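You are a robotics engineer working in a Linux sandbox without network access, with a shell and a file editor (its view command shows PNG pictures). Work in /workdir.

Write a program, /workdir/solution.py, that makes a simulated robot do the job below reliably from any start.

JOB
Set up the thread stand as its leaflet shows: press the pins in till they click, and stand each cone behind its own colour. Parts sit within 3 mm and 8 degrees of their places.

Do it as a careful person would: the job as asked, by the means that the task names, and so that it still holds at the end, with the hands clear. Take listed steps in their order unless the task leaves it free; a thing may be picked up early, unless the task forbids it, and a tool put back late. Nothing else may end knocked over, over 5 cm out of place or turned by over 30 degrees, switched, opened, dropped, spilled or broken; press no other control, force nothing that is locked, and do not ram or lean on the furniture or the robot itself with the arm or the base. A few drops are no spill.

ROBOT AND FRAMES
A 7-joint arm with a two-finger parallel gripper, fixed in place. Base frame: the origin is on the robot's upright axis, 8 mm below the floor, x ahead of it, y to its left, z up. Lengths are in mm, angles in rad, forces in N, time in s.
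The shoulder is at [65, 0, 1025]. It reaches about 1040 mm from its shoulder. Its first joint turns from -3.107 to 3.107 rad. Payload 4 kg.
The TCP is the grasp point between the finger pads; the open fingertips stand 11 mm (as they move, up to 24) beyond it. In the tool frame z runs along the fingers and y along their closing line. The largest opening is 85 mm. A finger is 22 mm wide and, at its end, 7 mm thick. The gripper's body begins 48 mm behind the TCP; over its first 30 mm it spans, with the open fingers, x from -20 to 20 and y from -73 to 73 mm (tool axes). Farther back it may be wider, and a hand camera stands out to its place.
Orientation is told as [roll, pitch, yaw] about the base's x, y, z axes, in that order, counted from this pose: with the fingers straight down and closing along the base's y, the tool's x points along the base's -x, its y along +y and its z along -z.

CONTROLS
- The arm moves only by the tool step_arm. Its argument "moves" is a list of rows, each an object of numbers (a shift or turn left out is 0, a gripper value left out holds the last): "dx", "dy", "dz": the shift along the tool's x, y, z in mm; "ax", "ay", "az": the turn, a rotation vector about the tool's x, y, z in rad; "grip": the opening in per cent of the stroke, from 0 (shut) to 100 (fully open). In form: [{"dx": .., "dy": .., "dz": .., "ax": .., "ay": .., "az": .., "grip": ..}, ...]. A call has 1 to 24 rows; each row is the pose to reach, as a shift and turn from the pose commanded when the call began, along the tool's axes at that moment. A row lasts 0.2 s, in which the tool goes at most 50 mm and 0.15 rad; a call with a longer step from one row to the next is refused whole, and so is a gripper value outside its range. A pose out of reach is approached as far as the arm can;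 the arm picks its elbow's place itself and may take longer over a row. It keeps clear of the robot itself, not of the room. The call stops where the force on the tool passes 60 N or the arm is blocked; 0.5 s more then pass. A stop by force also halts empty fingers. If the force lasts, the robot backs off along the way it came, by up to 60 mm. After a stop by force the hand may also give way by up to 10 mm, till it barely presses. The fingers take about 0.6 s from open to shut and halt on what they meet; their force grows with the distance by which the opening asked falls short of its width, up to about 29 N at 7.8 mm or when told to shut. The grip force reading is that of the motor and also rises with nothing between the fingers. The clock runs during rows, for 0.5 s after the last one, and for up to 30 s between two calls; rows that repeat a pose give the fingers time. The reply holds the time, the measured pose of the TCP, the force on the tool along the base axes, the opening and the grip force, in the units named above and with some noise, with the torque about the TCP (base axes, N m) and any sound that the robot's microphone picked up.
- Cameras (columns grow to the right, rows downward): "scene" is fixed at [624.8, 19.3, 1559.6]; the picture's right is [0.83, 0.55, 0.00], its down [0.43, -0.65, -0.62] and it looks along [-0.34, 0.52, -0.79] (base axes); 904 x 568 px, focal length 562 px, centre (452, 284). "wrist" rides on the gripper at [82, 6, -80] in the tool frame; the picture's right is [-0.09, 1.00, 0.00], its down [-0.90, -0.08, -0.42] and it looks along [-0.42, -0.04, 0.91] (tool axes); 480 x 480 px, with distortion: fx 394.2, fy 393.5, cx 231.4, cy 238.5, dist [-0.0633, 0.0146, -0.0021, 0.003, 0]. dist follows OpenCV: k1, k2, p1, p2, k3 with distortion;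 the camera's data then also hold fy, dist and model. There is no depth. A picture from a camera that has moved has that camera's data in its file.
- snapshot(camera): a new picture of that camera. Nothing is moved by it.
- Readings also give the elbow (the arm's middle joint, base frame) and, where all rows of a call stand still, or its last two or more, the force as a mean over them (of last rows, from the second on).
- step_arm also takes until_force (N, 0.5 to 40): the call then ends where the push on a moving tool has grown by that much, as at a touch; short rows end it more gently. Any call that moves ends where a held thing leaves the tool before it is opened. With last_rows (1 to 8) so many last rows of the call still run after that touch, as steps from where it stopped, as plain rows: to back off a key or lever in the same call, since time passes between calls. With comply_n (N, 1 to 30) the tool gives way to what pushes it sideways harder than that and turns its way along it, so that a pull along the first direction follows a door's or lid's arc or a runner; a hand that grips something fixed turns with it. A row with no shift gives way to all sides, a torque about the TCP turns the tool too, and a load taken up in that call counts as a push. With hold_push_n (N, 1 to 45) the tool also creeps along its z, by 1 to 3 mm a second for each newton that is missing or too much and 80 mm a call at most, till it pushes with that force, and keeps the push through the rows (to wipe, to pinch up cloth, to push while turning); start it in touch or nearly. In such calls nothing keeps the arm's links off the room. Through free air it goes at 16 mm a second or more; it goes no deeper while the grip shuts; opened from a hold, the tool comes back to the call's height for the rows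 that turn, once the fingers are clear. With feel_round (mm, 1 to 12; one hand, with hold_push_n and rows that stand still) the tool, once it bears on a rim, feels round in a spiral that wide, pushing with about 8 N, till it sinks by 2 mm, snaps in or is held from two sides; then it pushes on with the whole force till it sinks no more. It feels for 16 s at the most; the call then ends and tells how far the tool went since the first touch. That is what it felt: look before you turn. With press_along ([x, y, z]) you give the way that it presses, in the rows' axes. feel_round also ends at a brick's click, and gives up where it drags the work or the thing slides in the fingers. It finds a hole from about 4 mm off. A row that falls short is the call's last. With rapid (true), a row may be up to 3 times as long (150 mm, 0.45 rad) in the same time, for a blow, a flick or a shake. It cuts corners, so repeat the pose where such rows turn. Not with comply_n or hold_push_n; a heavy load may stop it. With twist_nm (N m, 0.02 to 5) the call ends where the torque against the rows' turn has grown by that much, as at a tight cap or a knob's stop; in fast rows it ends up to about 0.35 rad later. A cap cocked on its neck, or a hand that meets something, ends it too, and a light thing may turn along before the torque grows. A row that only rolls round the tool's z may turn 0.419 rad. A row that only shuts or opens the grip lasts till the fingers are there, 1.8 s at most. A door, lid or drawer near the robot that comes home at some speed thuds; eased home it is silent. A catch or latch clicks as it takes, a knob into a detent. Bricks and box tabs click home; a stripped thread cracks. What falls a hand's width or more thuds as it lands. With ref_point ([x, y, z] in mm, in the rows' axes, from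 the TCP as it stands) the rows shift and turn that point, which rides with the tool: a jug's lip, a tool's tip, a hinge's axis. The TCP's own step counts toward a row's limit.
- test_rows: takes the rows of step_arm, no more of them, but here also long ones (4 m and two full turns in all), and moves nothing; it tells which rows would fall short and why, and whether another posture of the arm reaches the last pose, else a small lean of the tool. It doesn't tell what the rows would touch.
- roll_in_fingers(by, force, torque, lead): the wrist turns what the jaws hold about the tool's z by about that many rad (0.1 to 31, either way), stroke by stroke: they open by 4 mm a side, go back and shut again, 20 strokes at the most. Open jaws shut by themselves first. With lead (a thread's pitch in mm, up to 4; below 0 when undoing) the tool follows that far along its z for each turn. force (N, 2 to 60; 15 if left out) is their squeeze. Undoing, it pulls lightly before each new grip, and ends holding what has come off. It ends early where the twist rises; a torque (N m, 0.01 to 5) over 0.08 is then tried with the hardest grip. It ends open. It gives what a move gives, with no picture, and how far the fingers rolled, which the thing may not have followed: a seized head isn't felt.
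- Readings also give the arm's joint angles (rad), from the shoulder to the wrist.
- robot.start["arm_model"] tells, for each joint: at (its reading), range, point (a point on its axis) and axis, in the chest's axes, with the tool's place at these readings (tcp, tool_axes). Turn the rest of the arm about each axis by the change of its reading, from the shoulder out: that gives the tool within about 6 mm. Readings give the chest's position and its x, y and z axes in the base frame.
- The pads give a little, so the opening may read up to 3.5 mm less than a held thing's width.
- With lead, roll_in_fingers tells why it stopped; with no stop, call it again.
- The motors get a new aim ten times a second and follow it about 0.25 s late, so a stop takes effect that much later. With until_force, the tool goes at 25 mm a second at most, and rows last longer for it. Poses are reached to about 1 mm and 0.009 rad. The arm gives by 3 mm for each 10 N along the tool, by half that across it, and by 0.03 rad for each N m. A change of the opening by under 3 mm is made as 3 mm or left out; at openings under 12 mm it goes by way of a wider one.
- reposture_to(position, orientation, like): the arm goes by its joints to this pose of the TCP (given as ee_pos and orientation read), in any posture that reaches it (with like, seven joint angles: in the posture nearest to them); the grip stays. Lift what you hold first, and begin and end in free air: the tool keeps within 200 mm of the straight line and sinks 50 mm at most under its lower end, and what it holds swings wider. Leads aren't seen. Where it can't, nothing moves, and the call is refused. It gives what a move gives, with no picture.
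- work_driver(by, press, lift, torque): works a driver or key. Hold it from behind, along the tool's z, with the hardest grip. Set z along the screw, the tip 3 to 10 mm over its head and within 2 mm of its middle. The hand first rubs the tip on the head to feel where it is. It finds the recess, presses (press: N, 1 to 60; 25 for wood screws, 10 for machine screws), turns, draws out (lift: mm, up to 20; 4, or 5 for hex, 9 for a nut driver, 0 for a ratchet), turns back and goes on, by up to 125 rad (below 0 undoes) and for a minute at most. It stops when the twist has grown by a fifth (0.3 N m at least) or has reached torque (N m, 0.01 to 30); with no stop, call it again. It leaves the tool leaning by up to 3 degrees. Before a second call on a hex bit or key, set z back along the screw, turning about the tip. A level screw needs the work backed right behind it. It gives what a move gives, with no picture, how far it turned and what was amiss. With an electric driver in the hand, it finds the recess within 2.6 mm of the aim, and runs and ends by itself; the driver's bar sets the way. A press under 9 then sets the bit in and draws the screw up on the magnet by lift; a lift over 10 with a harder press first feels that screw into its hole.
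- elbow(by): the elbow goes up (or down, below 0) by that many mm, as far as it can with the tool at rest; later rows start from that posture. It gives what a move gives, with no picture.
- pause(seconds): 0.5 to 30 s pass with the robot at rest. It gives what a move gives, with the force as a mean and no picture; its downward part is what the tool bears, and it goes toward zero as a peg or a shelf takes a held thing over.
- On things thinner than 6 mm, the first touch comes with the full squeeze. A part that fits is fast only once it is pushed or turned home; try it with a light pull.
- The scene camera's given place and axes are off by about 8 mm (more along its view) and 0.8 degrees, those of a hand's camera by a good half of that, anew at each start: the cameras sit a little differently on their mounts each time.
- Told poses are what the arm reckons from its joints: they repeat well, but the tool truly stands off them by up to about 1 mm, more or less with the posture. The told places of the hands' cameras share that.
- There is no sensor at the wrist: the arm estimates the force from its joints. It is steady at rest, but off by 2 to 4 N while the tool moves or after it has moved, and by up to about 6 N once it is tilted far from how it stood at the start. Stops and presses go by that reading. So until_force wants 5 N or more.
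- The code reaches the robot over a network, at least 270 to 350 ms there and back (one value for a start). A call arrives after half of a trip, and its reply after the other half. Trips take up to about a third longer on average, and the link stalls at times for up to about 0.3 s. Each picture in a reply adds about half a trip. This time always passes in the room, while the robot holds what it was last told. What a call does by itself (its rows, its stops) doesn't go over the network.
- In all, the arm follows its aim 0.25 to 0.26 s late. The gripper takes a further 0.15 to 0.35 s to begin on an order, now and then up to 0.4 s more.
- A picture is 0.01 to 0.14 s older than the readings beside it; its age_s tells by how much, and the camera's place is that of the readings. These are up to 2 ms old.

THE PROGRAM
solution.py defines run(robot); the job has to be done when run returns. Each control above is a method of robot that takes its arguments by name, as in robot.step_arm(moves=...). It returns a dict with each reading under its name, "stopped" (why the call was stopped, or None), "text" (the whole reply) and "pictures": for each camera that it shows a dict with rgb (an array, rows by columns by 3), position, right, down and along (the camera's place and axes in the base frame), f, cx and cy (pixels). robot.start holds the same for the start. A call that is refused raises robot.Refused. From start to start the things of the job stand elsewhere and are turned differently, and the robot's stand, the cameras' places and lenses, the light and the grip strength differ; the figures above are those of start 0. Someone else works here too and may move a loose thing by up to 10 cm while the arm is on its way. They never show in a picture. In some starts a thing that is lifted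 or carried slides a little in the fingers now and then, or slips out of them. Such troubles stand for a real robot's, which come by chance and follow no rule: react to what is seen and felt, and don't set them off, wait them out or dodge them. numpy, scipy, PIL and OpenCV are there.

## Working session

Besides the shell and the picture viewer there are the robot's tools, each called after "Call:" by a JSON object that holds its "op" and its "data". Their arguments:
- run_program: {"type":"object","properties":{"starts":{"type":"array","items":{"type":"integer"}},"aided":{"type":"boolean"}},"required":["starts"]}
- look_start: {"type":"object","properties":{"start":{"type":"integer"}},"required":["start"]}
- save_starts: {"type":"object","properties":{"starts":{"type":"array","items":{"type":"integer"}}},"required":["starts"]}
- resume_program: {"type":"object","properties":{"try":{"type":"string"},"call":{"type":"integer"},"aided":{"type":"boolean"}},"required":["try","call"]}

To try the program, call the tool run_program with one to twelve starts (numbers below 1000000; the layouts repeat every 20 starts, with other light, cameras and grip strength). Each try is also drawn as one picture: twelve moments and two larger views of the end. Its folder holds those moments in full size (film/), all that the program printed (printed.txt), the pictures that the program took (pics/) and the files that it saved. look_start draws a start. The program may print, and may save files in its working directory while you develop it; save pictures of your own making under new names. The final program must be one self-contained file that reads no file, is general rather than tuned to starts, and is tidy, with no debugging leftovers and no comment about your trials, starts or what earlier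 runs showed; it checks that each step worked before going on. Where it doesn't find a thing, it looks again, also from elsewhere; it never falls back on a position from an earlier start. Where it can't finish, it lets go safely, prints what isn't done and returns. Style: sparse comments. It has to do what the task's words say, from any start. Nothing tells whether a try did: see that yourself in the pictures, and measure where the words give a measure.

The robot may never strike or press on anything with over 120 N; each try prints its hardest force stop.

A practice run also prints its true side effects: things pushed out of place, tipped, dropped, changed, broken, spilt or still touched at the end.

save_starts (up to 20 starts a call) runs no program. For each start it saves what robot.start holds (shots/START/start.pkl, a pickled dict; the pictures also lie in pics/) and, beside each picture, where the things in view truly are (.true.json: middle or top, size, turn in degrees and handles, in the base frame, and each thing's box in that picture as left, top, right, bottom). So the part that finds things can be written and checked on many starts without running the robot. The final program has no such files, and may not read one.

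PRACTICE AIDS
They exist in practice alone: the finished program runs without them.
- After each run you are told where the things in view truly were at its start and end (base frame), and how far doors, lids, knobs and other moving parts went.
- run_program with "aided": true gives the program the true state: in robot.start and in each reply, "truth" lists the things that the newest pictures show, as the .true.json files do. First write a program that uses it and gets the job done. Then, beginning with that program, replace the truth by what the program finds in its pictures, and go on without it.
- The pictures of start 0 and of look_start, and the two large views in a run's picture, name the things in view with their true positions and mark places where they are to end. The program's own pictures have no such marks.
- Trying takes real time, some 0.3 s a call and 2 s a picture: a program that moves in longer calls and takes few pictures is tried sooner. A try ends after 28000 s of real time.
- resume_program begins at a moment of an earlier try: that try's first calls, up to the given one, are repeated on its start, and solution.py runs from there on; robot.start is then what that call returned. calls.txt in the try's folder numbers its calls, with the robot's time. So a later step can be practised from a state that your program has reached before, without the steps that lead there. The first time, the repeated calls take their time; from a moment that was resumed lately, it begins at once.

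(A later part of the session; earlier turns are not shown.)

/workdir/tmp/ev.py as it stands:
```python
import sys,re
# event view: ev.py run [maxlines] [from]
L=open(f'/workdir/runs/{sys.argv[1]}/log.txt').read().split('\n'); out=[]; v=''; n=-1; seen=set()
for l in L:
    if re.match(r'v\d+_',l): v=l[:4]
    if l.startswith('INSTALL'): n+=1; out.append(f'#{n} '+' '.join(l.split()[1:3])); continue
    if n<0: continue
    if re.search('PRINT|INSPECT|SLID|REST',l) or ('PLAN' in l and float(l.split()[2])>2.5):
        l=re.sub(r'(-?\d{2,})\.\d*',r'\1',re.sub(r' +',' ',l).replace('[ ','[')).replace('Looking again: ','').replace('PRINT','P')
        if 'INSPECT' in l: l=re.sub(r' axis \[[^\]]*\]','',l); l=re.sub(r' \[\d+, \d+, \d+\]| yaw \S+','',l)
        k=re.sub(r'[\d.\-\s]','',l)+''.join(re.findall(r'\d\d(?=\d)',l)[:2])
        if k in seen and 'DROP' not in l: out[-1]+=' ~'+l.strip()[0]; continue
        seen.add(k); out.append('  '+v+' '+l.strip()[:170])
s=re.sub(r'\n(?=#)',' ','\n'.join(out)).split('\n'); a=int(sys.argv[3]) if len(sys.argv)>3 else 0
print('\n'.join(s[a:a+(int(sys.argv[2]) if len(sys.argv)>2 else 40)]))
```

View /workdir/tmp/a.png

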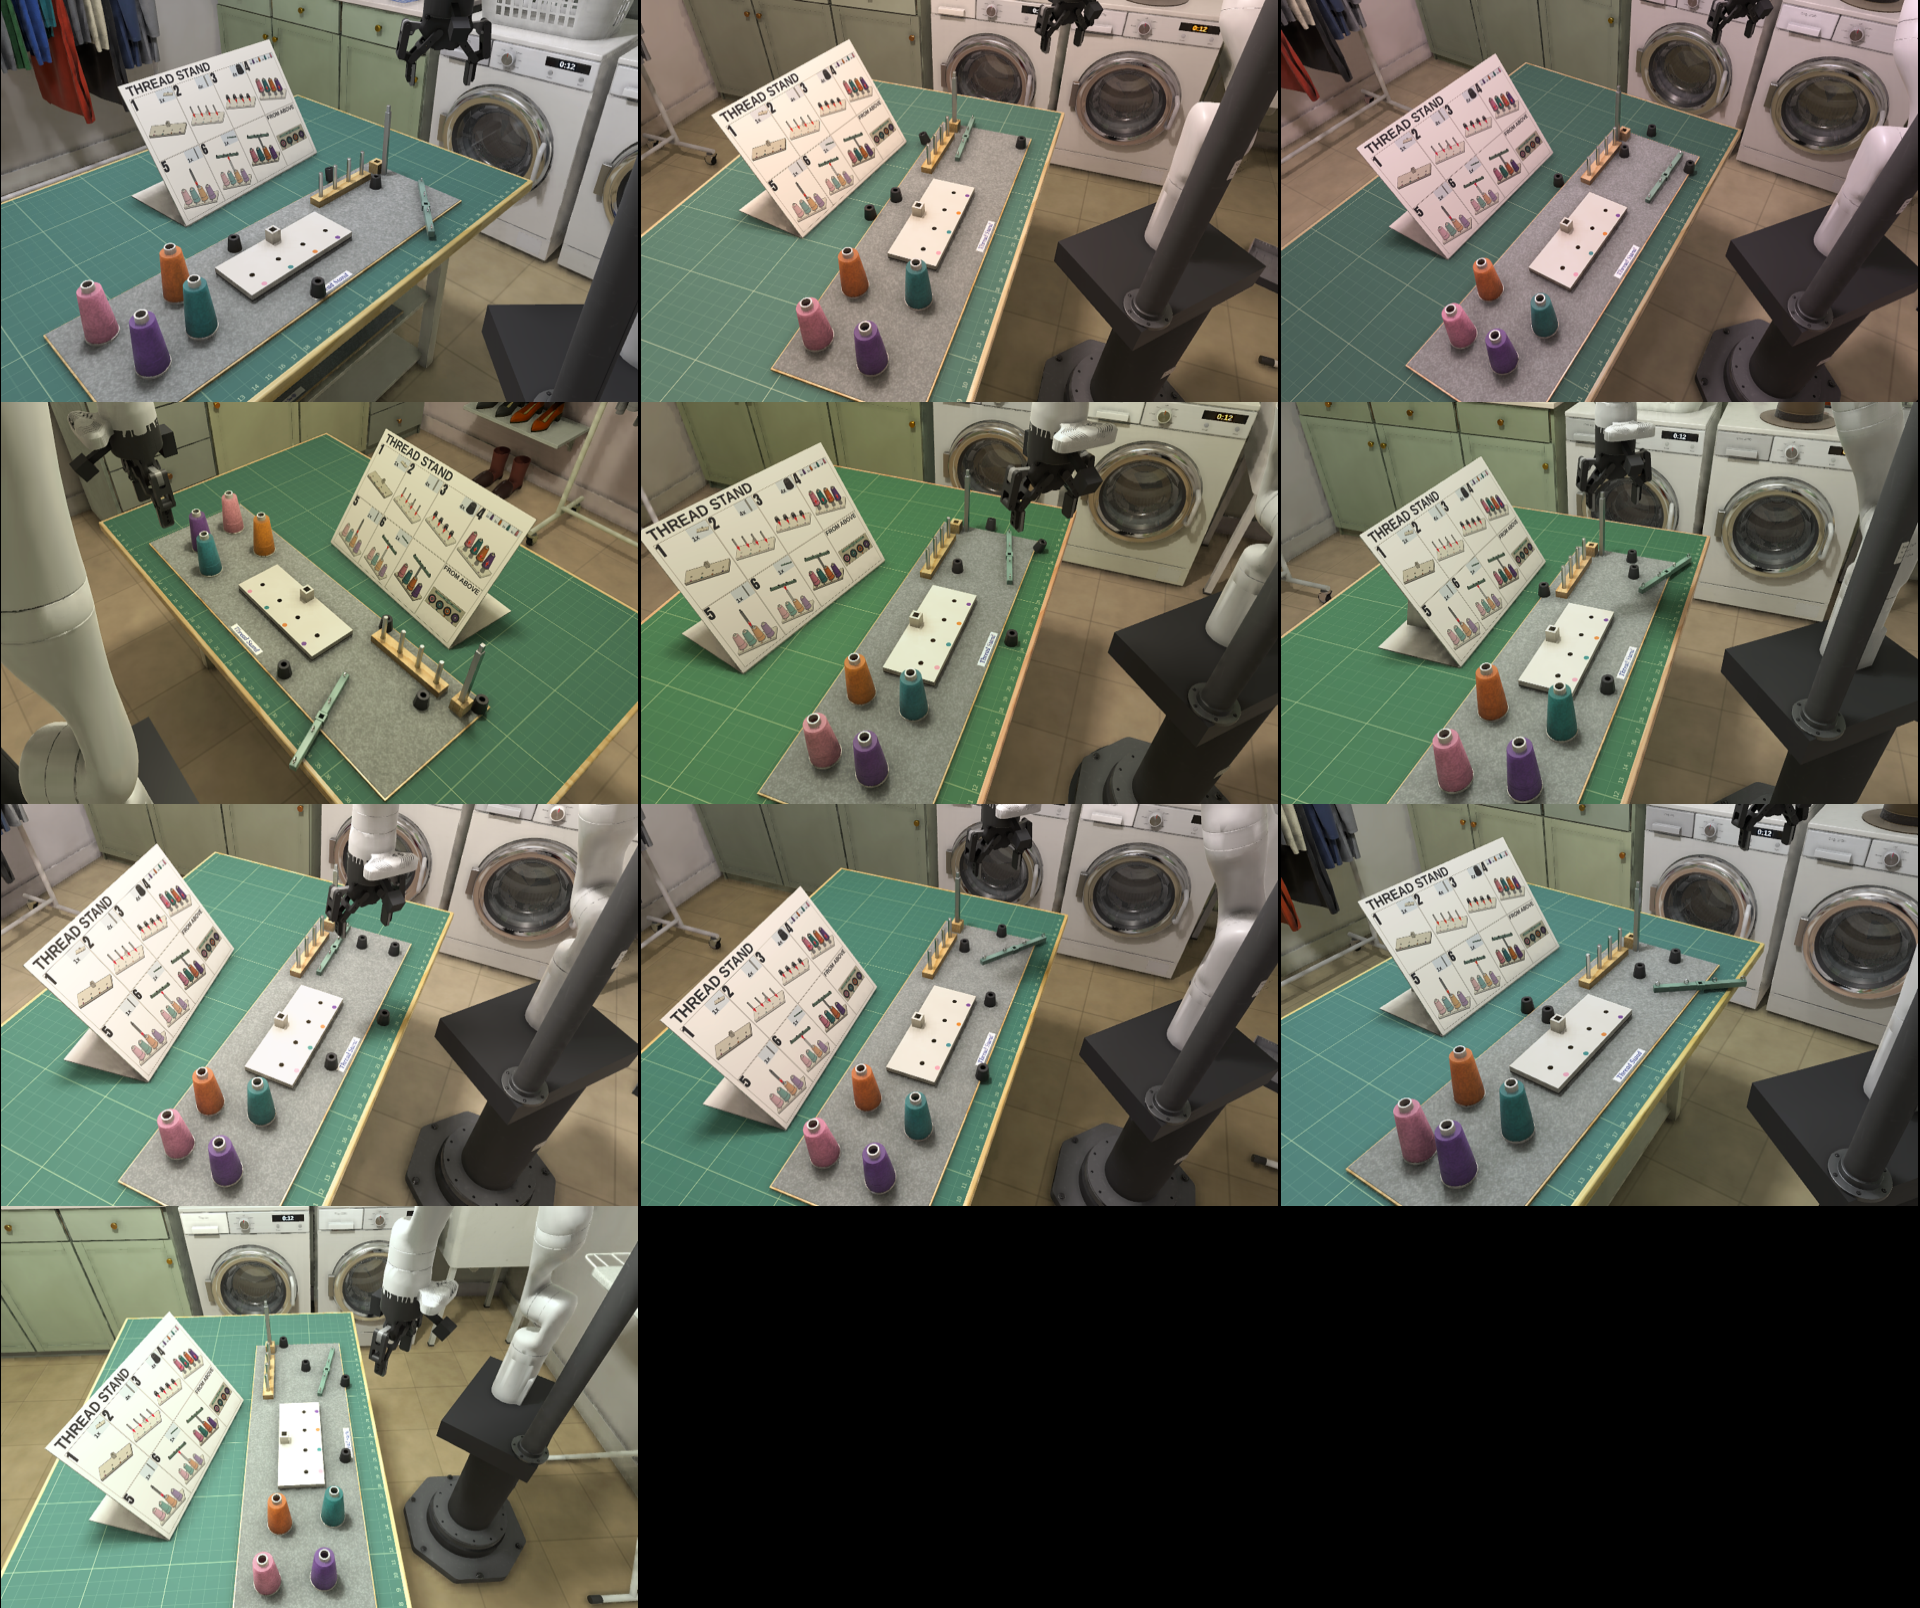

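Call:
{"op": "run_program", "data": {"starts": [310,311,312,313,314,315,316,317,318,319]}}

```text
start 310: the program ran to its end; ended at 563 s after 252 calls; force stops 0; side effects: none; picture: runs/031_start310/film.png
truly, at the start (base frame, mm): cone holder middle [272.0, 501.0, 757.0], turned -158.0 degrees; pink thread cone middle [222.0, 849.0, 795.0], turned -23.0 degrees; cone holder middle [321.0, 445.0, 757.0], turned 12.0 degrees; teal thread cone middle [202.0, 678.0, 795.0], turned -31.0 degrees; cone holder middle [664.0, 406.0, 757.0], turned -67.0 degrees; orange thread cone middle [302.0, 750.0, 795.0], turned -30.0 degrees; cone holder middle [611.0, 302.0, 757.0], turned 90.0 degrees; purple thread cone middle [129.0, 764.0, 795.0], turned -60.0 degrees; square mast middle [657.0, 325.0, 831.0], turned 146.0 degrees; guide bar middle [462.0, 260.0, 755.0], turned -180.0 degrees; cone pin middle [557.0, 465.0, 780.0], turned 173.0 degrees; cone pin middle [586.0, 430.0, 780.0], turned 68.0 degrees; cone pin middle [615.0, 395.0, 780.0], turned 88.0 degrees; cone pin middle [644.0, 360.0, 780.0], turned 3.0 degrees; thread stand base middle [377.0, 549.0, 764.0], turned -50.0 degrees; thread stand project board middle [377.0, 549.0, 753.0], turned -50.0 degrees
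truly, at the end (base frame, mm): pink thread cone middle [307.0, 615.0, 812.0], turned -129.0 degrees; cone holder middle [387.0, 518.0, 774.0], turned 12.0 degrees; teal thread cone middle [348.0, 566.0, 812.0], turned -46.0 degrees; orange thread cone middle [387.0, 518.0, 812.0], turned 0.0 degrees; purple thread cone middle [428.0, 470.0, 812.0], turned -61.0 degrees; square mast middle [406.0, 574.0, 848.0], turned 130.0 degrees; guide bar middle [406.0, 574.0, 933.0], turned 130.0 degrees; cone pin middle [387.0, 518.0, 786.0], turned 88.0 degrees; cone pin middle [428.0, 470.0, 786.0], turned 3.0 degrees; thread stand base middle [377.0, 549.0, 764.0], turned -50.0 degrees; thread stand project board middle [377.0, 549.0, 753.0], turned -50.0 degrees; thread stand leaflet middle [620.0, 803.0, 868.0], turned -31.0 degrees
The thread stand is set up.

start 311: the program ran to its end; ended at 560 s after 254 calls; force stops 0; side effects: none; picture: runs/031_start311/film.png
truly, at the start (base frame, mm): cone holder middle [440.0, 551.0, 750.0], turned 146.0 degrees; pink thread cone middle [118.0, 724.0, 791.0], turned 167.0 degrees; cone holder middle [295.0, 286.0, 746.0], turned -75.0 degrees; teal thread cone middle [144.0, 604.0, 791.0], turned -146.0 degrees; cone holder middle [495.0, 239.0, 754.0], turned 4.0 degrees; orange thread cone middle [201.0, 655.0, 791.0], turned 149.0 degrees; cone holder middle [703.0, 286.0, 746.0], turned -136.0 degrees; purple thread cone middle [55.0, 672.0, 791.0], turned -30.0 degrees; square mast middle [620.0, 273.0, 827.0], turned 124.0 degrees; guide bar middle [549.0, 155.0, 752.0], turned -91.0 degrees; cone pin middle [496.0, 418.0, 777.0], turned 136.0 degrees; cone pin middle [530.0, 387.0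, 777.0], turned -37.0 degrees; cone pin middle [563.0, 357.0, 777.0], turned 47.0 degrees; cone pin middle [596.0, 326.0, 777.0], turned -34.0 degrees; thread stand project board middle [307.0, 476.0, 750.0], turned -42.0 degrees; thread stand base middle [307.0, 476.0, 761.0], turned -42.0 degrees
truly, at the end (base frame, mm): pink thread cone middle [230.0, 531.0, 808.0], turned -163.0 degrees; teal thread cone middle [278.0, 489.0, 808.0], turned -146.0 degrees; orange thread cone middle [323.0, 446.0, 808.0], turned -165.0 degrees; purple thread cone middle [368.0, 405.0, 808.0], turned -31.0 degrees; square mast middle [332.0, 504.0, 844.0], turned 138.0 degrees; guide bar middle [332.0, 504.0, 929.0], turned -42.0 degrees; cone pin middle [323.0, 446.0, 783.0], turned 47.0 degrees; cone pin middle [369.0, 404.0, 783.0], turned -34.0 degrees; thread stand base middle [307.0, 476.0, 761.0], turned -42.0 degrees; thread stand project board middle [307.0, 476.0, 750.0], turned -42.0 degrees; thread stand leaflet middle [533.0, 708.0, 865.0], turned -59.0 degrees
The thread stand is set up.

start 312: the program ran to its end; ended at 654 s after 289 calls; force stops 0; side effects: none; picture: runs/031_start312/film.png
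truly, at the start (base frame, mm): cone holder middle [293.0, 337.0, 765.0], turned -34.0 degrees; pink thread cone middle [130.0, 731.0, 803.0], turned -119.0 degrees; cone holder middle [388.0, 535.0, 765.0], turned -160.0 degrees; teal thread cone middle [158.0, 584.0, 803.0], turned -179.0 degrees; cone holder middle [675.0, 219.0, 758.0], turned -35.0 degrees; orange thread cone middle [220.0, 632.0, 803.0], turned 22.0 degrees; cone holder middle [511.0, 216.0, 765.0], turned -162.0 degrees; purple thread cone middle [60.0, 645.0, 803.0], turned -162.0 degrees; square mast middle [635.0, 257.0, 839.0], turned 137.0 degrees; guide bar middle [426.0, 165.0, 764.0], turned -64.0 degrees; cone pin middle [496.0, 393.0, 789.0], turned 109.0 degrees; cone pin middle [529.0, 361.0, 789.0], turned -11.0 degrees; cone pin middle [561.0, 329.0, 789.0], turned -91.0 degrees; cone pin middle [594.0, 297.0, 789.0], turned -178.0 degrees; thread stand base middle [308.0, 457.0, 773.0], turned -44.0 degrees; thread stand project board middle [308.0, 457.0, 761.0], turned -44.0 degrees
truly, at the end (base frame, mm): pink thread cone middle [232.0, 514.0, 820.0], turned -77.0 degrees; teal thread cone middle [278.0, 471.0, 820.0], turned -177.0 degrees; cone holder middle [322.0, 427.0, 782.0], turned -9.0 degrees; orange thread cone middle [322.0, 426.0, 820.0], turned -22.0 degrees; purple thread cone middle [367.0, 382.0, 820.0], turned -162.0 degrees; square mast middle [334.0, 484.0, 856.0], turned 135.0 degrees; guide bar middle [335.0, 484.0, 942.0], turned -45.0 degrees; cone pin middle [322.0, 426.0, 795.0], turned -91.0 degrees; cone pin middle [366.0, 382.0, 795.0], turned 167.0 degrees; thread stand base middle [308.0, 457.0, 773.0], turned -45.0 degrees; thread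 stand project board middle [308.0, 457.0, 761.0], turned -44.0 degrees; thread stand leaflet middle [434.0, 735.0, 876.0], turned -34.0 degrees
The thread stand is set up.

start 313: the program ran to its end; ended at 637 s after 280 calls; force stops 0; side effects: none; picture: runs/031_start313/film.png
truly, at the start (base frame, mm): cone holder middle [382.0, 393.0, 752.0], turned 47.0 degrees; pink thread cone middle [32.0, 778.0, 790.0], turned 17.0 degrees; cone holder middle [304.0, 335.0, 752.0], turned 157.0 degrees; teal thread cone middle [66.0, 598.0, 790.0], turned -83.0 degrees; cone holder middle [569.0, 369.0, 752.0], turned 79.0 degrees; orange thread cone middle [146.0, 673.0, 790.0], turned 97.0 degrees; cone holder middle [542.0, 257.0, 752.0], turned -86.0 degrees; purple thread cone middle [1.0, 679.0, 790.0], turned -71.0 degrees; square mast middle [584.0, 298.0, 826.0], turned 137.0 degrees; guide bar middle [438.0, 199.0, 751.0], turned -65.0 degrees; cone pin middle [442.0, 430.0, 776.0], turned -112.0 degrees; cone pin middle [475.0, 400.0, 776.0], turned 143.0 degrees; cone pin middle [508.0, 369.0, 776.0], turned 134.0 degrees; cone pin middle [541.0, 338.0, 776.0], turned -40.0 degrees; thread stand base middle [252.0, 491.0, 760.0], turned -43.0 degrees; thread stand project board middle [252.0, 491.0, 749.0], turned -43.0 degrees
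truly, at the end (base frame, mm): pink thread cone middle [176.0, 546.0, 807.0], turned 61.0 degrees; teal thread cone middle [222.0, 504.0, 807.0], turned -84.0 degrees; orange thread cone middle [268.0, 461.0, 807.0], turned 85.0 degrees; purple thread cone middle [313.0, 418.0, 807.0], turned -71.0 degrees; square mast middle [278.0, 519.0, 843.0], turned 137.0 degrees; guide bar middle [278.0, 519.0, 929.0], turned -43.0 degrees; cone pin middle [267.0, 461.0, 783.0], turned 149.0 degrees; cone pin middle [313.0, 419.0, 782.0], turned -55.0 degrees; thread stand base middle [252.0, 491.0, 760.0], turned -43.0 degrees; thread stand project board middle [252.0, 491.0, 749.0], turned -43.0 degrees; thread stand leaflet middle [424.0, 763.0, 863.0], turned -55.0 degrees
The thread stand is set up.

start 314: the program ran to its end; ended at 880 s after 362 calls; force stops 0; side effects: none; picture: runs/031_start314/film.png
truly, at the start (base frame, mm): cone holder middle [457.0, 565.0, 759.0], turned 56.0 degrees; pink thread cone middle [54.0, 746.0, 804.0], turned -67.0 degrees; cone holder middle [299.0, 380.0, 766.0], turned -16.0 degrees; teal thread cone middle [100.0, 591.0, 804.0], turned 9.0 degrees; cone holder middle [577.0, 266.0, 766.0], turned 70.0 degrees; orange thread cone middle [161.0, 697.0, 804.0], turned 43.0 degrees; cone holder middle [429.0, 190.0, 757.0], turned -25.0 degrees; purple thread cone middle [5.0, 687.0, 804.0], turned 145.0 degrees; square mast middle [601.0, 328.0, 839.0], turned 152.0 degrees; guide bar middle [493.0, 232.0, 765.0], turned -75.0 degrees; cone pin middle [465.0, 469.0, 790.0], turned -44.0 degrees; cone pin middle [500.0, 441.0, 790.0], turned -27.0 degrees; cone pin middle [535.0, 413.0, 790.0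], turned -162.0 degrees; cone pin middle [570.0, 385.0, 790.0], turned 146.0 degrees; thread stand base middle [274.0, 515.0, 774.0], turned -39.0 degrees; thread stand project board middle [274.0, 514.0, 763.0], turned -39.0 degrees
truly, at the end (base frame, mm): pink thread cone middle [194.0, 563.0, 821.0], turned -22.0 degrees; teal thread cone middle [243.0, 525.0, 821.0], turned 14.0 degrees; orange thread cone middle [292.0, 486.0, 821.0], turned 103.0 degrees; purple thread cone middle [340.0, 448.0, 821.0], turned 144.0 degrees; square mast middle [297.0, 543.0, 856.0], turned 141.0 degrees; guide bar middle [297.0, 543.0, 941.0], turned -39.0 degrees; cone pin middle [291.0, 486.0, 796.0], turned -163.0 degrees; cone pin middle [339.0, 447.0, 796.0], turned 145.0 degrees; thread stand base middle [274.0, 514.0, 774.0], turned -39.0 degrees; thread stand project board middle [274.0, 514.0, 763.0], turned -39.0 degrees; thread stand leaflet middle [506.0, 790.0, 878.0], turned -31.0 degrees
The thread stand is set up.

start 315: the program ran to its end; ended at 837 s after 337 calls; force stops 0; side effects: none; picture: runs/031_start315/film.png
truly, at the start (base frame, mm): cone holder middle [324.0, 617.0, 761.0], turned 60.0 degrees; pink thread cone middle [-10.0, 778.0, 805.0], turned 151.0 degrees; cone holder middle [411.0, 534.0, 761.0], turned -36.0 degrees; teal thread cone middle [49.0, 603.0, 805.0], turned -171.0 degrees; cone holder middle [597.0, 378.0, 764.0], turned -116.0 degrees; orange thread cone middle [107.0, 668.0, 805.0], turned -52.0 degrees; cone holder middle [479.0, 301.0, 768.0], turned 177.0 degrees; purple thread cone middle [-45.0, 672.0, 805.0], turned 69.0 degrees; square mast middle [543.0, 344.0, 840.0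], turned 153.0 degrees; guide bar middle [519.0, 180.0, 762.0], turned -121.0 degrees; cone pin middle [419.0, 447.0, 791.0], turned 78.0 degrees; cone pin middle [453.0, 419.0, 791.0], turned -87.0 degrees; cone pin middle [488.0, 391.0, 791.0], turned 96.0 degrees; cone pin middle [522.0, 363.0, 791.0], turned 44.0 degrees; thread stand base middle [230.0, 494.0, 776.0], turned -39.0 degrees; thread stand project board middle [229.0, 494.0, 764.0], turned -39.0 degrees
truly, at the end (base frame, mm): pink thread cone middle [152.0, 544.0, 822.0], turned -165.0 degrees; teal thread cone middle [199.0, 505.0, 822.0], turned -170.0 degrees; orange thread cone middle [246.0, 466.0, 822.0], turned 7.0 degrees; purple thread cone middle [293.0, 428.0, 822.0], turned 69.0 degrees; square mast middle [253.0, 523.0, 857.0], turned 140.0 degrees; guide bar middle [252.0, 522.0, 941.0], turned -39.0 degrees; cone pin middle [293.0, 427.0, 798.0], turned 44.0 degrees; thread stand base middle [229.0, 494.0, 776.0], turned -39.0 degrees; thread stand project board middle [229.0, 494.0, 764.0], turned -39.0 degrees; thread stand leaflet middle [438.0, 735.0, 879.0], turned -47.0 degrees
The thread stand is set up.

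start 316: the program ran to its end; ended at 598 s after 271 calls; force stops 0; side effects: none; picture: runs/031_start316/film.png
truly, at the start (base frame, mm): cone holder middle [289.0, 423.0, 757.0], turned -61.0 degrees; pink thread cone middle [128.0, 855.0, 795.0], turned -153.0 degrees; cone holder middle [424.0, 624.0, 757.0], turned 7.0 degrees; teal thread cone middle [128.0, 692.0, 795.0], turned -137.0 degrees; cone holder middle [604.0, 271.0, 749.0], turned -100.0 degrees; orange thread cone middle [199.0, 762.0, 795.0], turned -115.0 degrees; cone holder middle [599.0, 353.0, 757.0], turned -114.0 degrees; purple thread cone middle [67.0, 760.0, 795.0], turned -131.0 degrees; square mast middle [642.0, 380.0, 830.0], turned 136.0 degrees; guide bar middle [468.0, 263.0, 756.0], turned -116.0 degrees; cone pin middle [503.0, 514.0, 781.0], turned -2.0 degrees; cone pin middle [535.0, 482.0, 781.0], turned -171.0 degrees; cone pin middle [568.0, 451.0, 781.0], turned -103.0 degrees; cone pin middle [600.0, 420.0, 781.0], turned -59.0 degrees
truly, at the end (base frame, mm): pink thread cone middle [238.0, 633.0, 812.0], turned 103.0 degrees; teal thread cone middle [285.0, 589.0, 812.0], turned -137.0 degrees; orange thread cone middle [329.0, 547.0, 812.0], turned -85.0 degrees; purple thread cone middle [373.0, 504.0, 812.0], turned -131.0 degrees; square mast middle [341.0, 603.0, 847.0], turned 137.0 degrees; guide bar middle [341.0, 603.0, 932.0], turned 136.0 degrees; cone pin middle [329.0, 546.0, 786.0], turned -103.0 degrees; cone pin middle [374.0, 503.0, 786.0], turned -45.0 degrees; thread stand base middle [315.0, 576.0, 765.0], turned -44.0 degrees; thread stand project board middle [315.0, 576.0, 753.0], turned -44.0 degrees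; thread stand leaflet middle [512.0, 842.0, 868.0], turned -59.0 degrees
The thread stand is set up.

start 317: the program ran to its end; ended at 548 s after 250 calls; force stops 0; side effects: none; picture: runs/031_start317/film.png
truly, at the start (base frame, mm): cone holder middle [367.0, 634.0, 763.0], turned -111.0 degrees; pink thread cone middle [141.0, 751.0, 807.0], turned 110.0 degrees; cone holder middle [407.0, 329.0, 770.0], turned 178.0 degrees; teal thread cone middle [127.0, 612.0, 807.0], turned 106.0 degrees; cone holder middle [531.0, 298.0, 770.0], turned 85.0 degrees; orange thread cone middle [205.0, 666.0, 807.0], turned -73.0 degrees; cone holder middle [596.0, 176.0, 763.0], turned 88.0 degrees; purple thread cone middle [41.0, 676.0, 807.0], turned 103.0 degrees; square mast middle [596.0, 297.0, 842.0], turned 125.0 degrees; guide bar middle [402.0, 233.0, 768.0], turned -42.0 degrees; cone pin middle [479.0, 410.0, 793.0], turned -63.0 degrees; cone pin middle [509.0, 377.0, 793.0], turned 77.0 degrees; cone pin middle [539.0, 345.0, 793.0], turned -10.0 degrees; cone pin middle [569.0, 312.0, 793.0], turned 117.0 degrees
truly, at the end (base frame, mm): pink thread cone middle [226.0, 544.0, 824.0], turned 154.0 degrees; cone holder middle [352.0, 409.0, 787.0], turned 178.0 degrees; teal thread cone middle [268.0, 499.0, 824.0], turned 106.0 degrees; orange thread cone middle [310.0, 454.0, 824.0], turned -28.0 degrees; purple thread cone middle [351.0, 408.0, 824.0], turned 105.0 degrees; square mast middle [324.0, 509.0, 859.0], turned 133.0 degrees; guide bar middle [324.0, 509.0, 943.0], turned -47.0 degrees; cone pin middle [309.0, 453.0, 799.0], turned 5.0 degrees; cone pin middle [352.0, 408.0, 799.0], turned 117.0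 degrees; thread stand base middle [297.0, 483.0, 777.0], turned -47.0 degrees; thread stand project board middle [298.0, 482.0, 766.0], turned -47.0 degrees; thread stand leaflet middle [568.0, 656.0, 881.0], turned -38.0 degrees
The thread stand is set up.

start 318: the program ran to its end; ended at 566 s after 252 calls; force stops 0; side effects: none; picture: runs/031_start318/film.png
truly, at the start (base frame, mm): cone holder middle [420.0, 513.0, 765.0], turned -111.0 degrees; pink thread cone middle [101.0, 814.0, 804.0], turned -87.0 degrees; cone holder middle [499.0, 468.0, 760.0], turned -106.0 degrees; teal thread cone middle [115.0, 628.0, 804.0], turned -168.0 degrees; cone holder middle [476.0, 250.0, 765.0], turned 164.0 degrees; orange thread cone middle [172.0, 725.0, 804.0], turned 38.0 degrees; cone holder middle [368.0, 190.0, 765.0], turned -10.0 degrees; purple thread cone middle [-3.0, 760.0, 804.0], turned 79.0 degrees; square mast middle [573.0, 268.0, 842.0], turned 129.0 degrees; guide bar middle [416.0, 179.0, 763.0], turned 120.0 degrees; cone pin middle [447.0, 426.0, 789.0], turned -67.0 degrees; cone pin middle [476.0, 389.0, 789.0], turned -8.0 degrees; cone pin middle [506.0, 352.0, 789.0], turned 147.0 degrees; cone pin middle [536.0, 315.0, 789.0], turned 173.0 degrees; thread stand base middle [260.0, 518.0, 773.0], turned -51.0 degrees; thread stand project board middle [260.0, 517.0, 761.0], turned -51.0 degrees
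truly, at the end (base frame, mm): pink thread cone middle [189.0, 586.0, 822.0], turned 166.0 degrees; teal thread cone middle [231.0, 536.0, 822.0], turned -167.0 degrees; cone holder middle [271.0, 484.0, 782.0], turned 180.0 degrees; orange thread cone middle [271.0, 485.0, 822.0], turned 98.0 degrees; purple thread cone middle [311.0, 433.0, 822.0], turned 79.0 degrees; square mast middle [291.0, 542.0, 860.0], turned 129.0 degrees; guide bar middle [291.0, 542.0, 949.0], turned 129.0 degrees; cone pin middle [271.0, 484.0, 795.0], turned 147.0 degrees; cone pin middle [312.0, 433.0, 795.0], turned 173.0 degrees; thread stand base middle [260.0, 517.0, 773.0], turned -51.0 degrees; thread stand project board middle [260.0, 517.0, 761.0], turned -51.0 degrees; thread stand leaflet middle [526.0, 714.0, 875.0], turned -54.0 degrees
The thread stand is set up.

start 319: the program ran to its end; ended at 554 s after 254 calls; force stops 0; side effects: none; picture: runs/031_start319/film.png
truly, at the start (base frame, mm): cone holder middle [474.0, 484.0, 767.0], turned 154.0 degrees; pink thread cone middle [47.0, 833.0, 806.0], turned 102.0 degrees; cone holder middle [288.0, 653.0, 767.0], turned -53.0 degrees; teal thread cone middle [40.0, 712.0, 806.0], turned 88.0 degrees; cone holder middle [434.0, 213.0, 767.0], turned -98.0 degrees; orange thread cone middle [98.0, 773.0, 806.0], turned 6.0 degrees; cone holder middle [532.0, 432.0, 767.0], turned 151.0 degrees; purple thread cone middle [-48.0, 794.0, 806.0], turned -59.0 degrees; square mast middle [538.0, 361.0, 843.0], turned 136.0 degrees; guide bar middle [340.0, 347.0, 766.0], turned -120.0 degrees; cone pin middle [396.0, 499.0, 792.0], turned 86.0 degrees; cone pin middle [429.0, 467.0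, 792.0], turned -33.0 degrees; cone pin middle [462.0, 435.0, 792.0], turned 45.0 degrees; cone pin middle [495.0, 402.0, 792.0], turned -117.0 degrees; thread stand base middle [204.0, 565.0, 775.0], turned -44.0 degrees; thread stand project board middle [204.0, 565.0, 764.0], turned -44.0 degrees
truly, at the end (base frame, mm): pink thread cone middle [127.0, 624.0, 823.0], turned 13.0 degrees; teal thread cone middle [173.0, 579.0, 823.0], turned 87.0 degrees; orange thread cone middle [219.0, 535.0, 823.0], turned 50.0 degrees; purple thread cone middle [264.0, 490.0, 823.0], turned -44.0 degrees; square mast middle [231.0, 593.0, 860.0], turned 136.0 degrees; guide bar middle [230.0, 593.0, 947.0], turned 136.0 degrees; cone pin middle [219.0, 534.0, 797.0], turned 45.0 degrees; cone pin middle [264.0, 490.0, 798.0], turned -117.0 degrees; thread stand base middle [204.0, 565.0, 775.0], turned -44.0 degrees; thread stand project board middle [204.0, 565.0, 764.0], turned -44.0 degrees; thread stand leaflet middle [364.0, 800.0, 878.0], turned -45.0 degrees
The thread stand is set up.
```

```bash
cd /workdir; for s in 310 311 312 313 314 315 316 317 318 319; do echo "== $s"; python tmp/ev.py 031_start$s 30 | grep -v "HOLD SLID\|PLAN cost [23]" | cut -c1-200; done; cat tmp/st.py; python tmp/st.py '03[01]*'
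```

```text
== 310
#0 pin 0 #1 pin 1 #2 pin 2 #3 pin 3 #4 holder 0 #5 holder 1 #6 holder 2 #7 holder 3 #8 cone 1 #9 cone 2 #10 cone 3 #11 cone 0 #12 mast 0 #13 bar 0
  v052 P The thread stand is set up.
== 311
#0 pin 0 #1 pin 1 #2 pin 2 #3 pin 3 #4 holder 0 #5 holder 1 #6 holder 2 #7 holder 3 #8 cone 1 #9 cone 2 #10 cone 3 #11 cone 0 #12 mast 0 #13 bar 0
  v052 P The thread stand is set up.
== 312
#0 pin 0 #1 pin 1 #2 pin 2 #3 pin 3 #4 holder 0
  v022 P the holder slipped out of the fingers.
  v032 INSPECT holder [480 246 764] s0.78 tilt 0 => holder [480 245 765] s0.58 tilt 0 None #5 holder 0 #6 holder 1 #7 holder 2 #8 holder 3 #9 cone 1 #10 cone 2 #11 cone 3 #12 cone 0 #13 mast 0
  v065 P The thread stand is set up.
== 313
#0 pin 0 #1 pin 1 #2 pin 2 #3 pin 3 #4 holder 0 #5 holder 1 #6 holder 2 #7 holder 3 #8 cone 1 #9 cone 2
  v036 P the cone is not where it was.
  v046 INSPECT cone [100 583 789] s0.66 tilt 1 => cone [100 583 789 ] s0.64 tilt 1 None #10 cone 2 #11 cone 3 #12 cone 0
  v063 P The thread stand is set up.
== 314
#0 pin 0 #1 pin 1 #2 pin 2 #3 pin 3 #4 holder 0 #5 holder 1
  v039 INSPECT holder [386 352 766] s0.23 tilt 0 => holder [388 352 766] s0.09 tilt 0 None #6 holder 1
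  v040 P the holder is not where it was.
  v050 INSPECT holder [411 332 764] s0.61 tilt 97 => holder [411 332 764] s0.54 tilt 97 None #7 holder 1
  v050 PLAN cost 0.60 w 24/39 toolz [-0. 0. -1.] uv [235 -60 13] REST holder [392 347 766] s0.54 tilt 97 axis [-0.78 0.62 -0.12]
  v055 INSPECT holder [392 347 764] s0.54 tilt 97 => holder [393 347 764] s0.57 tilt 97 None #8 holder 1
  v089 P The thread stand is set up.
== 315
#0 pin 0 #1 pin 1 #2 pin 2 #3 pin 3 #4 holder 0 #5 holder 1 #6 holder 2 #7 holder 3 #8 cone 1 #9 cone 2 #10 cone 3 #11 cone 0
  v047 PLAN cost 9.05 w 13/28 toolz [-0.35 0.21 -0.91] uv [453 -65 3.25]
  v048 PLAN cost 9.01 w 13/28 toolz [-0.33 0.21 -0.92] uv [448 -64 2.87]
  v049 P the fingers missed the bar. #14 bar 0
  v056 PLAN REST NONE bar [513 186 752] s0.61 tilt 0 axis [0. -0. 1.] [446 -65 -1.11]
  v059 INSPECT bar [543 204 753] s0.61 tilt 0 => bar [541 203 754] s0.19 tilt 1 None ~P
  v060 P the bar is not where it was.
  v070 INSPECT bar [513 186 753] s0.60 tilt 1 => bar [514 185 753 ] s0.56 tilt 13 None #15 bar 0 ~P
  v070 P the hand cannot get at the bar. #16 bar 0 ~P
  v082 P The thread stand is set up.
== 316
#0 pin 0 #1 pin 1 #2 pin 2 #3 pin 3 #4 holder 0 #5 holder 1 #6 holder 2 #7 holder 3 #8 cone 1 #9 cone 2 #10 cone 3 #11 cone 0
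  v053 P The thread stand is set up.
== 317
#0 pin 0 #1 pin 1 #2 pin 2 #3 pin 3 #4 holder 0 #5 holder 1 #6 holder 2 #7 holder 3 #8 cone 1 #9 cone 2 #10 cone 3 #11 cone 0 #12 mast 0 #13 bar 0
  v052 P The thread stand is set up.
== 318
#0 pin 0 #1 pin 1 #2 pin 2 #3 pin 3 #4 holder 0 #5 holder 1 #6 holder 2 #7 holder 3 #8 cone 1 #9 cone 2 #10 cone 3 #11 cone 0 #12 mast 0 #13 bar 0
  v052 P The thread stand is set up.
== 319
#0 pin 0 #1 pin 1 #2 pin 2 #3 pin 3 #4 holder 0 #5 holder 1 #6 holder 2 #7 holder 3 #8 cone 1 #9 cone 2 #10 cone 3 #11 cone 0 #12 mast 0
  v052 P The thread stand is set up.
import sys,re,glob,collections,numpy as np
D=collections.defaultdict(list)
for run in sys.argv[1:]:
  for f in sorted(glob.glob(f'/workdir/runs/{run}/log.txt')):
    t=open(f).read(); n=f.split('/')[-2]
    for a,k,s in re.findall(r'fit (\w+) (\w+) score (\S+)',t): D[a,k].append(float(s))
    B=t.split('INSTALL ')[1:]
    print(n,' '.join(b[0]+str(len(re.findall(r"touch<insert.*'until_force': 6",b)) or '')+'S'*b.count('SLID')+'!'*b.count('PRINT')+('?' if b[0]=='p' and 'snap' not in b else '') for b in B))
print('; '.join('%s %s %.2f/%.2f'%(a[:7],k[:4],min(v),np.median(v)) for (a,k),v in sorted(D.items())))
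030_start300 p1 p1 p1 p1 h1 h1 h1 h1 c1 c1 c1 c1 m5SS b1!
030_start301 p1 p1 p1 p1 h1 h1 h1 h1 c1 c1 c1 c1S m1 b2S!
030_start302 p1 p1 p1 p1 h1 h1 h1 h1 c1 c1S c1 c1 m1 b1!
030_start303 p1 p1 p1 p1 h! h1 h1 h1 h1 c1 c1 c1S c1 m1 b1!
030_start304 p1 p1 p1 p1 h1 h1 h1 h1 c1 c1 c! c1 c1 m1 b1!
030_start305 p1 p1 p1 p1 h1 h1 h1 h1 c1 c1 c1 c1 m1 b1S!
030_start306 p1 p1 p1 p1 h1 h1 h1 h1 c1 c1 c1 c1 m1 b1!
030_start307 p1 p1 p1 p1 h1 h1 h1 h1 c1 c1S c1 c1 m1 b1S!
030_start308 p1 p1 p1 p1 h1 h1 h1 h1 c1 c1 c1 c! c1 m1 b2!
030_start309 p1 p1 p1 p1 h1 h1 h1 h1 c1 c1 c1 c1 m1 b1!
031_start310 p1 p1 p1 p1 h1 h1 h1 h1 c1 c1 c1 c1 m1 b1!
031_start311 p1 p1 p1 p1 h1 h1 h1 h1 c1 c1 c1 c1 m1 b1!
031_start312 p1 p1 p1 p1 h! h1 h1 h1 h1 c1 c1 c1 c1 m1S b1!
031_start313 p1 p1 p1 p1 h1 h1 h1 h1 c1 c! c1 c1 c1S m1 b1!
031_start314 p1 p1 p1 p1 h1 hS h! h h h1 h1 h1 c1 c1 c1 c1 m1 b1!
031_start315 p1 p1 p1 p1 h1 h1 h1 h1 c1 c1 c1 c1S m1 b! b! b! b1!
031_start316 p1 p1 p1 p1 h1 h2 h1 h1 c1 c1 c1 c1S m1 b1!
031_start317 p1 p1 p1 p1 h1 h1 h1 h1 c1 c1 c1 c1 m1 b1!
031_start318 p1 p1 p1 p1 h1 h1 h1 h1 c1 c1 c1 c1 m1 b1!
031_start319 p1 p1 p1 p1 h1 h1 h1 h1 c1 c1 c1 c1 m1S b1!
by_eyel bar 0.16/0.39; candida bar 0.13/0.13; candida cone 0.05/0.08; candida hold 0.03/0.17; check_h bar 0.13/0.32; check_h cone 0.04/0.21; check_h hold 0.07/0.24; check_h mast 0.18/0.37; check_h pin 0.14/0.30; check_l bar 0.21/0.64; check_l cone 0.09/0.52; check_l hold 0.08/0.52; check_l mast 0.46/0.57; check_l pin 0.34/0.56; check_p plat 0.51/0.73; check_s bar 0.44/0.56; check_s cone 0.41/0.58; check_s hold 0.39/0.55; check_s mast 0.46/0.57; detail_ eyel 0.02/0.19; detail_ hub 0.15/0.34; find_pl plat 0.12/0.43; line_up mast 0.39/0.51; line_up pin 0.21/0.51
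```

```bash
cd /workdir && cat tmp/lg.py; python tmp/ev.py 031_start315 60 | cut -c1-230; grep -n "FOUND bar" runs/031_start315/log.txt; python tmp/lg.py 031_start315 13 14 | grep -v "fit check_held\|fit by_eye\|fit detail\|follow<travel<look\|follow<go<travel" | cut -c1-220 | head -50; sed -n 1,60p dev/tv.py
```

```text
import sys,re
# compact log viewer: lg.py run from to
L=open(f'/workdir/runs/{sys.argv[1]}/log.txt').read().split('\n')
a=int(sys.argv[2]) if len(sys.argv)>2 else 0; b=int(sys.argv[3]) if len(sys.argv)>3 else a
n=-1
for l in L:
    if l.startswith('INSTALL'): n+=1
    if a<=n<=b and not l.strip().startswith('fit check_held'):
        l=re.sub(r' j \[[^\]]*\]','',l)
        l=re.sub(r'np.float64\(([^)]*)\)',r'\1',l).replace('array(','(').replace('follow<','').replace(', ',',')
        l=re.sub(r' +',' ',l).replace('[ ','[')
        l=re.sub(r' o\[[^\]]*\]','',l) if 'travel' not in l else l
        l=re.sub(r"'press_along': \[[^\]]*\]",'',l)
        l=re.sub(r"the push on the tool.*?(\{|$)",r'STOP \1',l)
        print(l[:230])
#0 pin 0 #1 pin 1 #2 pin 2 #3 pin 3 #4 holder 0 #5 holder 1 #6 holder 2 #7 holder 3 #8 cone 1 #9 cone 2 #10 cone 3 #11 cone 0
  v043 HOLD SLID fit check_held cone score 0.38 [-27 0. 74] -> [-27 -0.5 73] axis [0.41 -0. -0.91] -> [0.43 0.01 -0.9 ] None #12 mast 0 #13 bar 0
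  v047 PLAN cost 9.05 w 13/28 toolz [-0.35 0.21 -0.91] uv [453 -65 3.25]
  v048 PLAN cost 9.01 w 13/28 toolz [-0.33 0.21 -0.92] uv [448 -64 2.87]
  v049 P the fingers missed the bar. #14 bar 0
  v056 PLAN REST NONE bar [513 186 752] s0.61 tilt 0 axis [0. -0. 1.] [446 -65 -1.11]
  v059 INSPECT bar [543 204 753] s0.61 tilt 0 => bar [541 203 754] s0.19 tilt 1 None ~P
  v060 P the bar is not where it was.
  v070 INSPECT bar [513 186 753] s0.60 tilt 1 => bar [514 185 753 ] s0.56 tilt 13 None #15 bar 0 ~P
  v070 P the hand cannot get at the bar. #16 bar 0 ~P
  v082 P The thread stand is set up.
116:  FOUND bar [517.53 182.23 756.96] s0.57 tilt 24 axis [ 0.34 -0.22  0.91]
693:  FOUND bar [514.36 185.46 753.  ] s0.56 tilt 13 axis [-0.19  0.13  0.97]
INSTALL bar 0 cpu 127
 PLAN cost 9.05 w 13.0/28.0 toolz [-0.35 0.21 -0.91] uv [453.23 -65.7 3.25] 
 travel<approach 22 t538.1 p[577.0,218.0,833.6] o[-0.419,0.002,-2.112] e[0.07 0.18 -0.67] F[1.2,-1.4,-1.7] w27.7 
v048_check_loose
 fit check_loose bar score 0.34 mid [514.19 185.75 756.65] dfoot [-3.16 3.58 -0.4 ] dtop [-3.42 3.57 -0.31] tilt 23.0
 PLAN cost 9.01 w 13.0/28.0 toolz [-0.33 0.21 -0.92] uv [448.05 -64.96 2.87] 
 travel<approach 3 t540.2 p[573.3,220.4,834.5] o[-0.401,0.005,-2.129] e[-0.06 -0.37 -0. ] F[2.2,-1.4,-2.0] w27.7 
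v049_check_loose
 fit check_loose bar score 0.36 mid [513.84 185.51 756.18] dfoot [-0.32 -0.29 -0.5 ] dtop [-0.38 -0.18 -0.45] tilt 22.5
 go<pick 2 t542.2 p[569.4,222.8,826.5] e[-0.43 0.16 -0.13] F[1.5,-0.3,-0.7] w27.7 
 touch<pick<install 15 {'until_force': 8} t546.0 p[553.1,233.4,778.1] e[0.11 0.17 -0.49] F[2.2,-1.0,-1.5] w27.7 
 grip<pick<install 3 t548.1 p[555.3,234.3,784.3] e[0. 0. 0.] F[1.0,-1.0,-0.6] w0.0 stopped in row 3: the held thing left the tool; the commanded pose is now the measured one 
 grip<pick<install 3 t550.0 p[555.4,234.4,784.4] e[0.1 0.1 0.1] F[0.9,-1.1,-1.3] w28.1 
PRINT Looking again: the fingers missed the bar.
 rise<back_off 5 t551.9 p[575.1,222.0,840.4] e[0.5 -0.25 0.58] F[2.1,-1.9,-0.8] w28.1 
 travel<back_off 7 t554.2 p[575.0,222.5,870.5] o[0.002,-0.002,-2.133] e[0.25 0.33 0.51] F[1.3,-1.9,-0.9] w28.1 
 travel<look 22 t559.6 p[60.0,618.7,1052.1] o[0.003,0.274,-2.243] e[-0.18 -0.24 0.72] F[1.5,-0.2,-1.3] w28.1 
 travel<look 3 t561.0 p[9.7,657.0,1051.9] o[0.002,0.304,-2.255] e[-0.68 -0.33 0.52] F[0.7,-0.4,0.1] w28.1 
 grip<look<sweep 3 t563.4 p[10.0,656.8,1052.1] e[-0.17 -0.43 0.56] F[0.9,-0.5,-0.1] w85.1 
v050_sweep
 travel<look 7 t566.3 p[143.0,584.6,1051.3] o[0.0,0.297,-2.255] e[0.02 -0.49 -0.08] F[0.8,-1.0,-1.4] w85.1 
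v051_sweep
 travel<look 7 t569.3 p[240.9,469.7,1051.7] o[-0.004,0.3,-2.255] e[0.49 -0.03 0.32] F[0.7,0.4,-1.2] w85.1 
v052_sweep
 travel<look 7 t572.2 p[371.7,410.5,1051.2] o[-0.002,0.3,-2.255] e[0.01 -0.05 -0.18] F[0.6,0.4,-2.2] w85.1 
v053_sweep
 travel<look 7 t575.2 p[418.4,276.5,1051.2] o[-0.002,0.3,-2.255] e[0.16 -0.33 -0.18] F[0.3,-0.5,-0.6] w85.1 
v054_sweep
 travel<look 7 t578.1 p[544.3,269.7,1050.5] o[-0.002,0.298,-2.255] e[0.08 -0.16 -0.88] F[0.2,0.5,-0.8] w85.1 
v055_sweep
 travel<look 17 t583.1 p[523.5,333.0,1051.7] o[-0.002,0.302,2.454] e[-0.06 0.33 0.32] F[0.7,-0.9,-1.8] w85.1 
v056_sweep
 fit check_plate plate score 0.69 mid [229.9 494.7 775.33] dfoot [0.05 0.01 -0. ] dtop [0.05 0.01 -0. ] tilt 0.0
 MISSING []
INSTALL bar 0 cpu 129
 PLAN REST NONE bar [513.28 186.27 752.96] s0.61 tilt 0 axis [0. -0. 1.] [446.94 -65.14 -1.11]
 grip<shove<approach 3 t606.7 p[523.6,332.9,1051.8] e[0.06 0.13 0.32] F[0.8,-0.9,-1.8] w0.0 
 travel<shove 22 t612.0 p[333.0,75.0,833.7] o[-0.002,-0.731,-2.588] e[0.02 -0.15 0.09] F[2.9,-1.4,-1.3] w0.0 
 touch<shove<approach 17 {'until_force': 8} t616.3 p[333.1,75.0,773.4] e[0.12 -0.15 -0.21] F[1.9,-2.0,-1.1] w0.0 
 touch<shove<approach 9 {'until_force': 8} t619.0 p[367.1,96.1,773.9] e[0.07 -0.04 0.29] F[2.4,-2.3,-2.9] w0.0 
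 go<shove 2 t620.3 p[362.9,93.2,773.5] e[0.12 -0.31 -0.11] F[3.7,-2.3,-2.1] w0.0 
 rise<shove 6 t622.4 p[362.6,93.3,834.0] e[-0.23 -0.1 0.42] F[1.8,-1.9,-2.5] w0.0 
 travel<look 20 t627.3 p[541.9,225.1,962.2] o[-0.002,0.094,-1.335] e[0.53 0.16 -0.16] F[1.3,-1.7,-0.2] w0.0 
 grip<look<inspect 3 t629.7 p[541.9,225.1,961.9] e[0.37 0.11 -0.41] F[1.3,-1.8,-0.3] w85.1 
v057_inspect
 travel<look 15 t634.4 p[563.2,210.1,962.0] o[0.002,0.1,-2.733] e[0.28 0.37 -0.36] F[0.8,-1.7,-1.0] w85.1 
v058_inspect
 travel<look 15 t638.9 p[551.1,186.4,962.6] o[0.0,0.099,2.15] e[-0.5 0.5 0.24] F[1.0,-1.2,-2.0] w85.1 
v059_inspect
 INSPECT bar [543.12 204.54 753.78] s0.61 tilt 0 axis [0. -0. 1.] => bar [541.63 203.1 754.83] s0.19 tilt 1 axis [-0.01 0.01 1. ] None
import pickle,glob,sys,os,time
for f in sorted(glob.glob('/workdir/src/p[1-8]_*.py')): exec(compile(open(f).read(),f,'exec'))
np.set_printoptions(precision=2,suppress=True,linewidth=170)
def rot_of(o): return Rotation.from_euler('xyz',o).as_matrix()@DOWN
def loadv(run,pat,fix=np.zeros(6)):
    out=[]
    for f in sorted(glob.glob(f'/workdir/runs/{run}/{pat}.pkl')):
        r,l=pickle.load(open(f,'rb')); pic=r['pictures']['wrist']; V=View(pic); R=rot_of(l['orientation'])
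        V=View(pic,fix,(R.T@(V.eye-l['ee_pos']),R.T@V.R),l['opening']); V.truth=r.get('truth'); V.name=os.path.basename(f)[:-4]; out.append(V)
    return out
def crop(V,parts,size=400,others=(),gamma=0.7,pad=14,around=None):
    px=[V.outline(p,others)[1] for p in parts]; a=np.vstack(px) if around is None else V.project(around)
    if len(a)==0: return np.zeros((size,size,3),'u1')
    c=(a.min(0)+a.max(0))/2; h=(a.max(0)-a.min(0)).max()/2+pad; k=size/2/h
    M=np.array([[k,0,size/2-k*c[0]],[0,k,size/2-k*c[1]]])
    im=cv2.warpAffine((255*(V.rgb/255)**gamma)[...,::-1].copy(),M,(size,size),flags=cv2.INTER_CUBIC).clip(0,255).astype('u1')
    for q,col in zip(px,itertools.cycle([(0,0,255),(255,255,0),(0,255,255)])):
        for u in q@M[:,:2].T+M[:,2]: cv2.circle(im,(int(u[0]*8),int(u[1]*8)),7,col,-1,cv2.LINE_AA,3)
    cv2.putText(im,'%s %.2f'%(getattr(V,'name',''),parts[0].score),(3,12),0,0.4,(0,255,255),1)
    return im
def mont(ims,cols,out='/workdir/tmp/a.png'):
    ims=list(ims)
    while len(ims)%cols: ims.append(ims[0]*0)
    cv2.imwrite(out,np.vstack([np.hstack(ims[i:i+cols]) for i in range(0,len(ims),cols)]))
def load(run,pat,fix=None):
    out=[]
    for f in sorted(glob.glob(f'/workdir/runs/{run}/{pat}.pkl')):
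        r,l,st=pickle.load(open(f,'rb'))
        V=View(r['pictures']['wrist'],st['fix'] if fix is None else fix,st['mount'],l['opening']); V.truth=r.get('truth'); V.name=os.path.basename(f)[:-4]; V.st=st; V.reading=l
        V.parts=[Part(*p) for p in st['parts']]; V.held=st['held'] and Part(*st['held']); out.append(V)
    return out
def full(V,parts=(),size=480,label=''):
    im=np.ascontiguousarray(V.rgb[...,::-1].astype('u1'))
    for p in parts:
        for u in V.outline(p)[1]: cv2.circle(im,(int(u[0]*8),int(u[1]*8)),6,(0,0,255),-1,cv2.LINE_AA,3)
    im=cv2.resize(im,(size,size),interpolation=cv2.INTER_AREA); cv2.putText(im,label+V.name,(3,12),0,0.4,(0,255,255),1); return im
```

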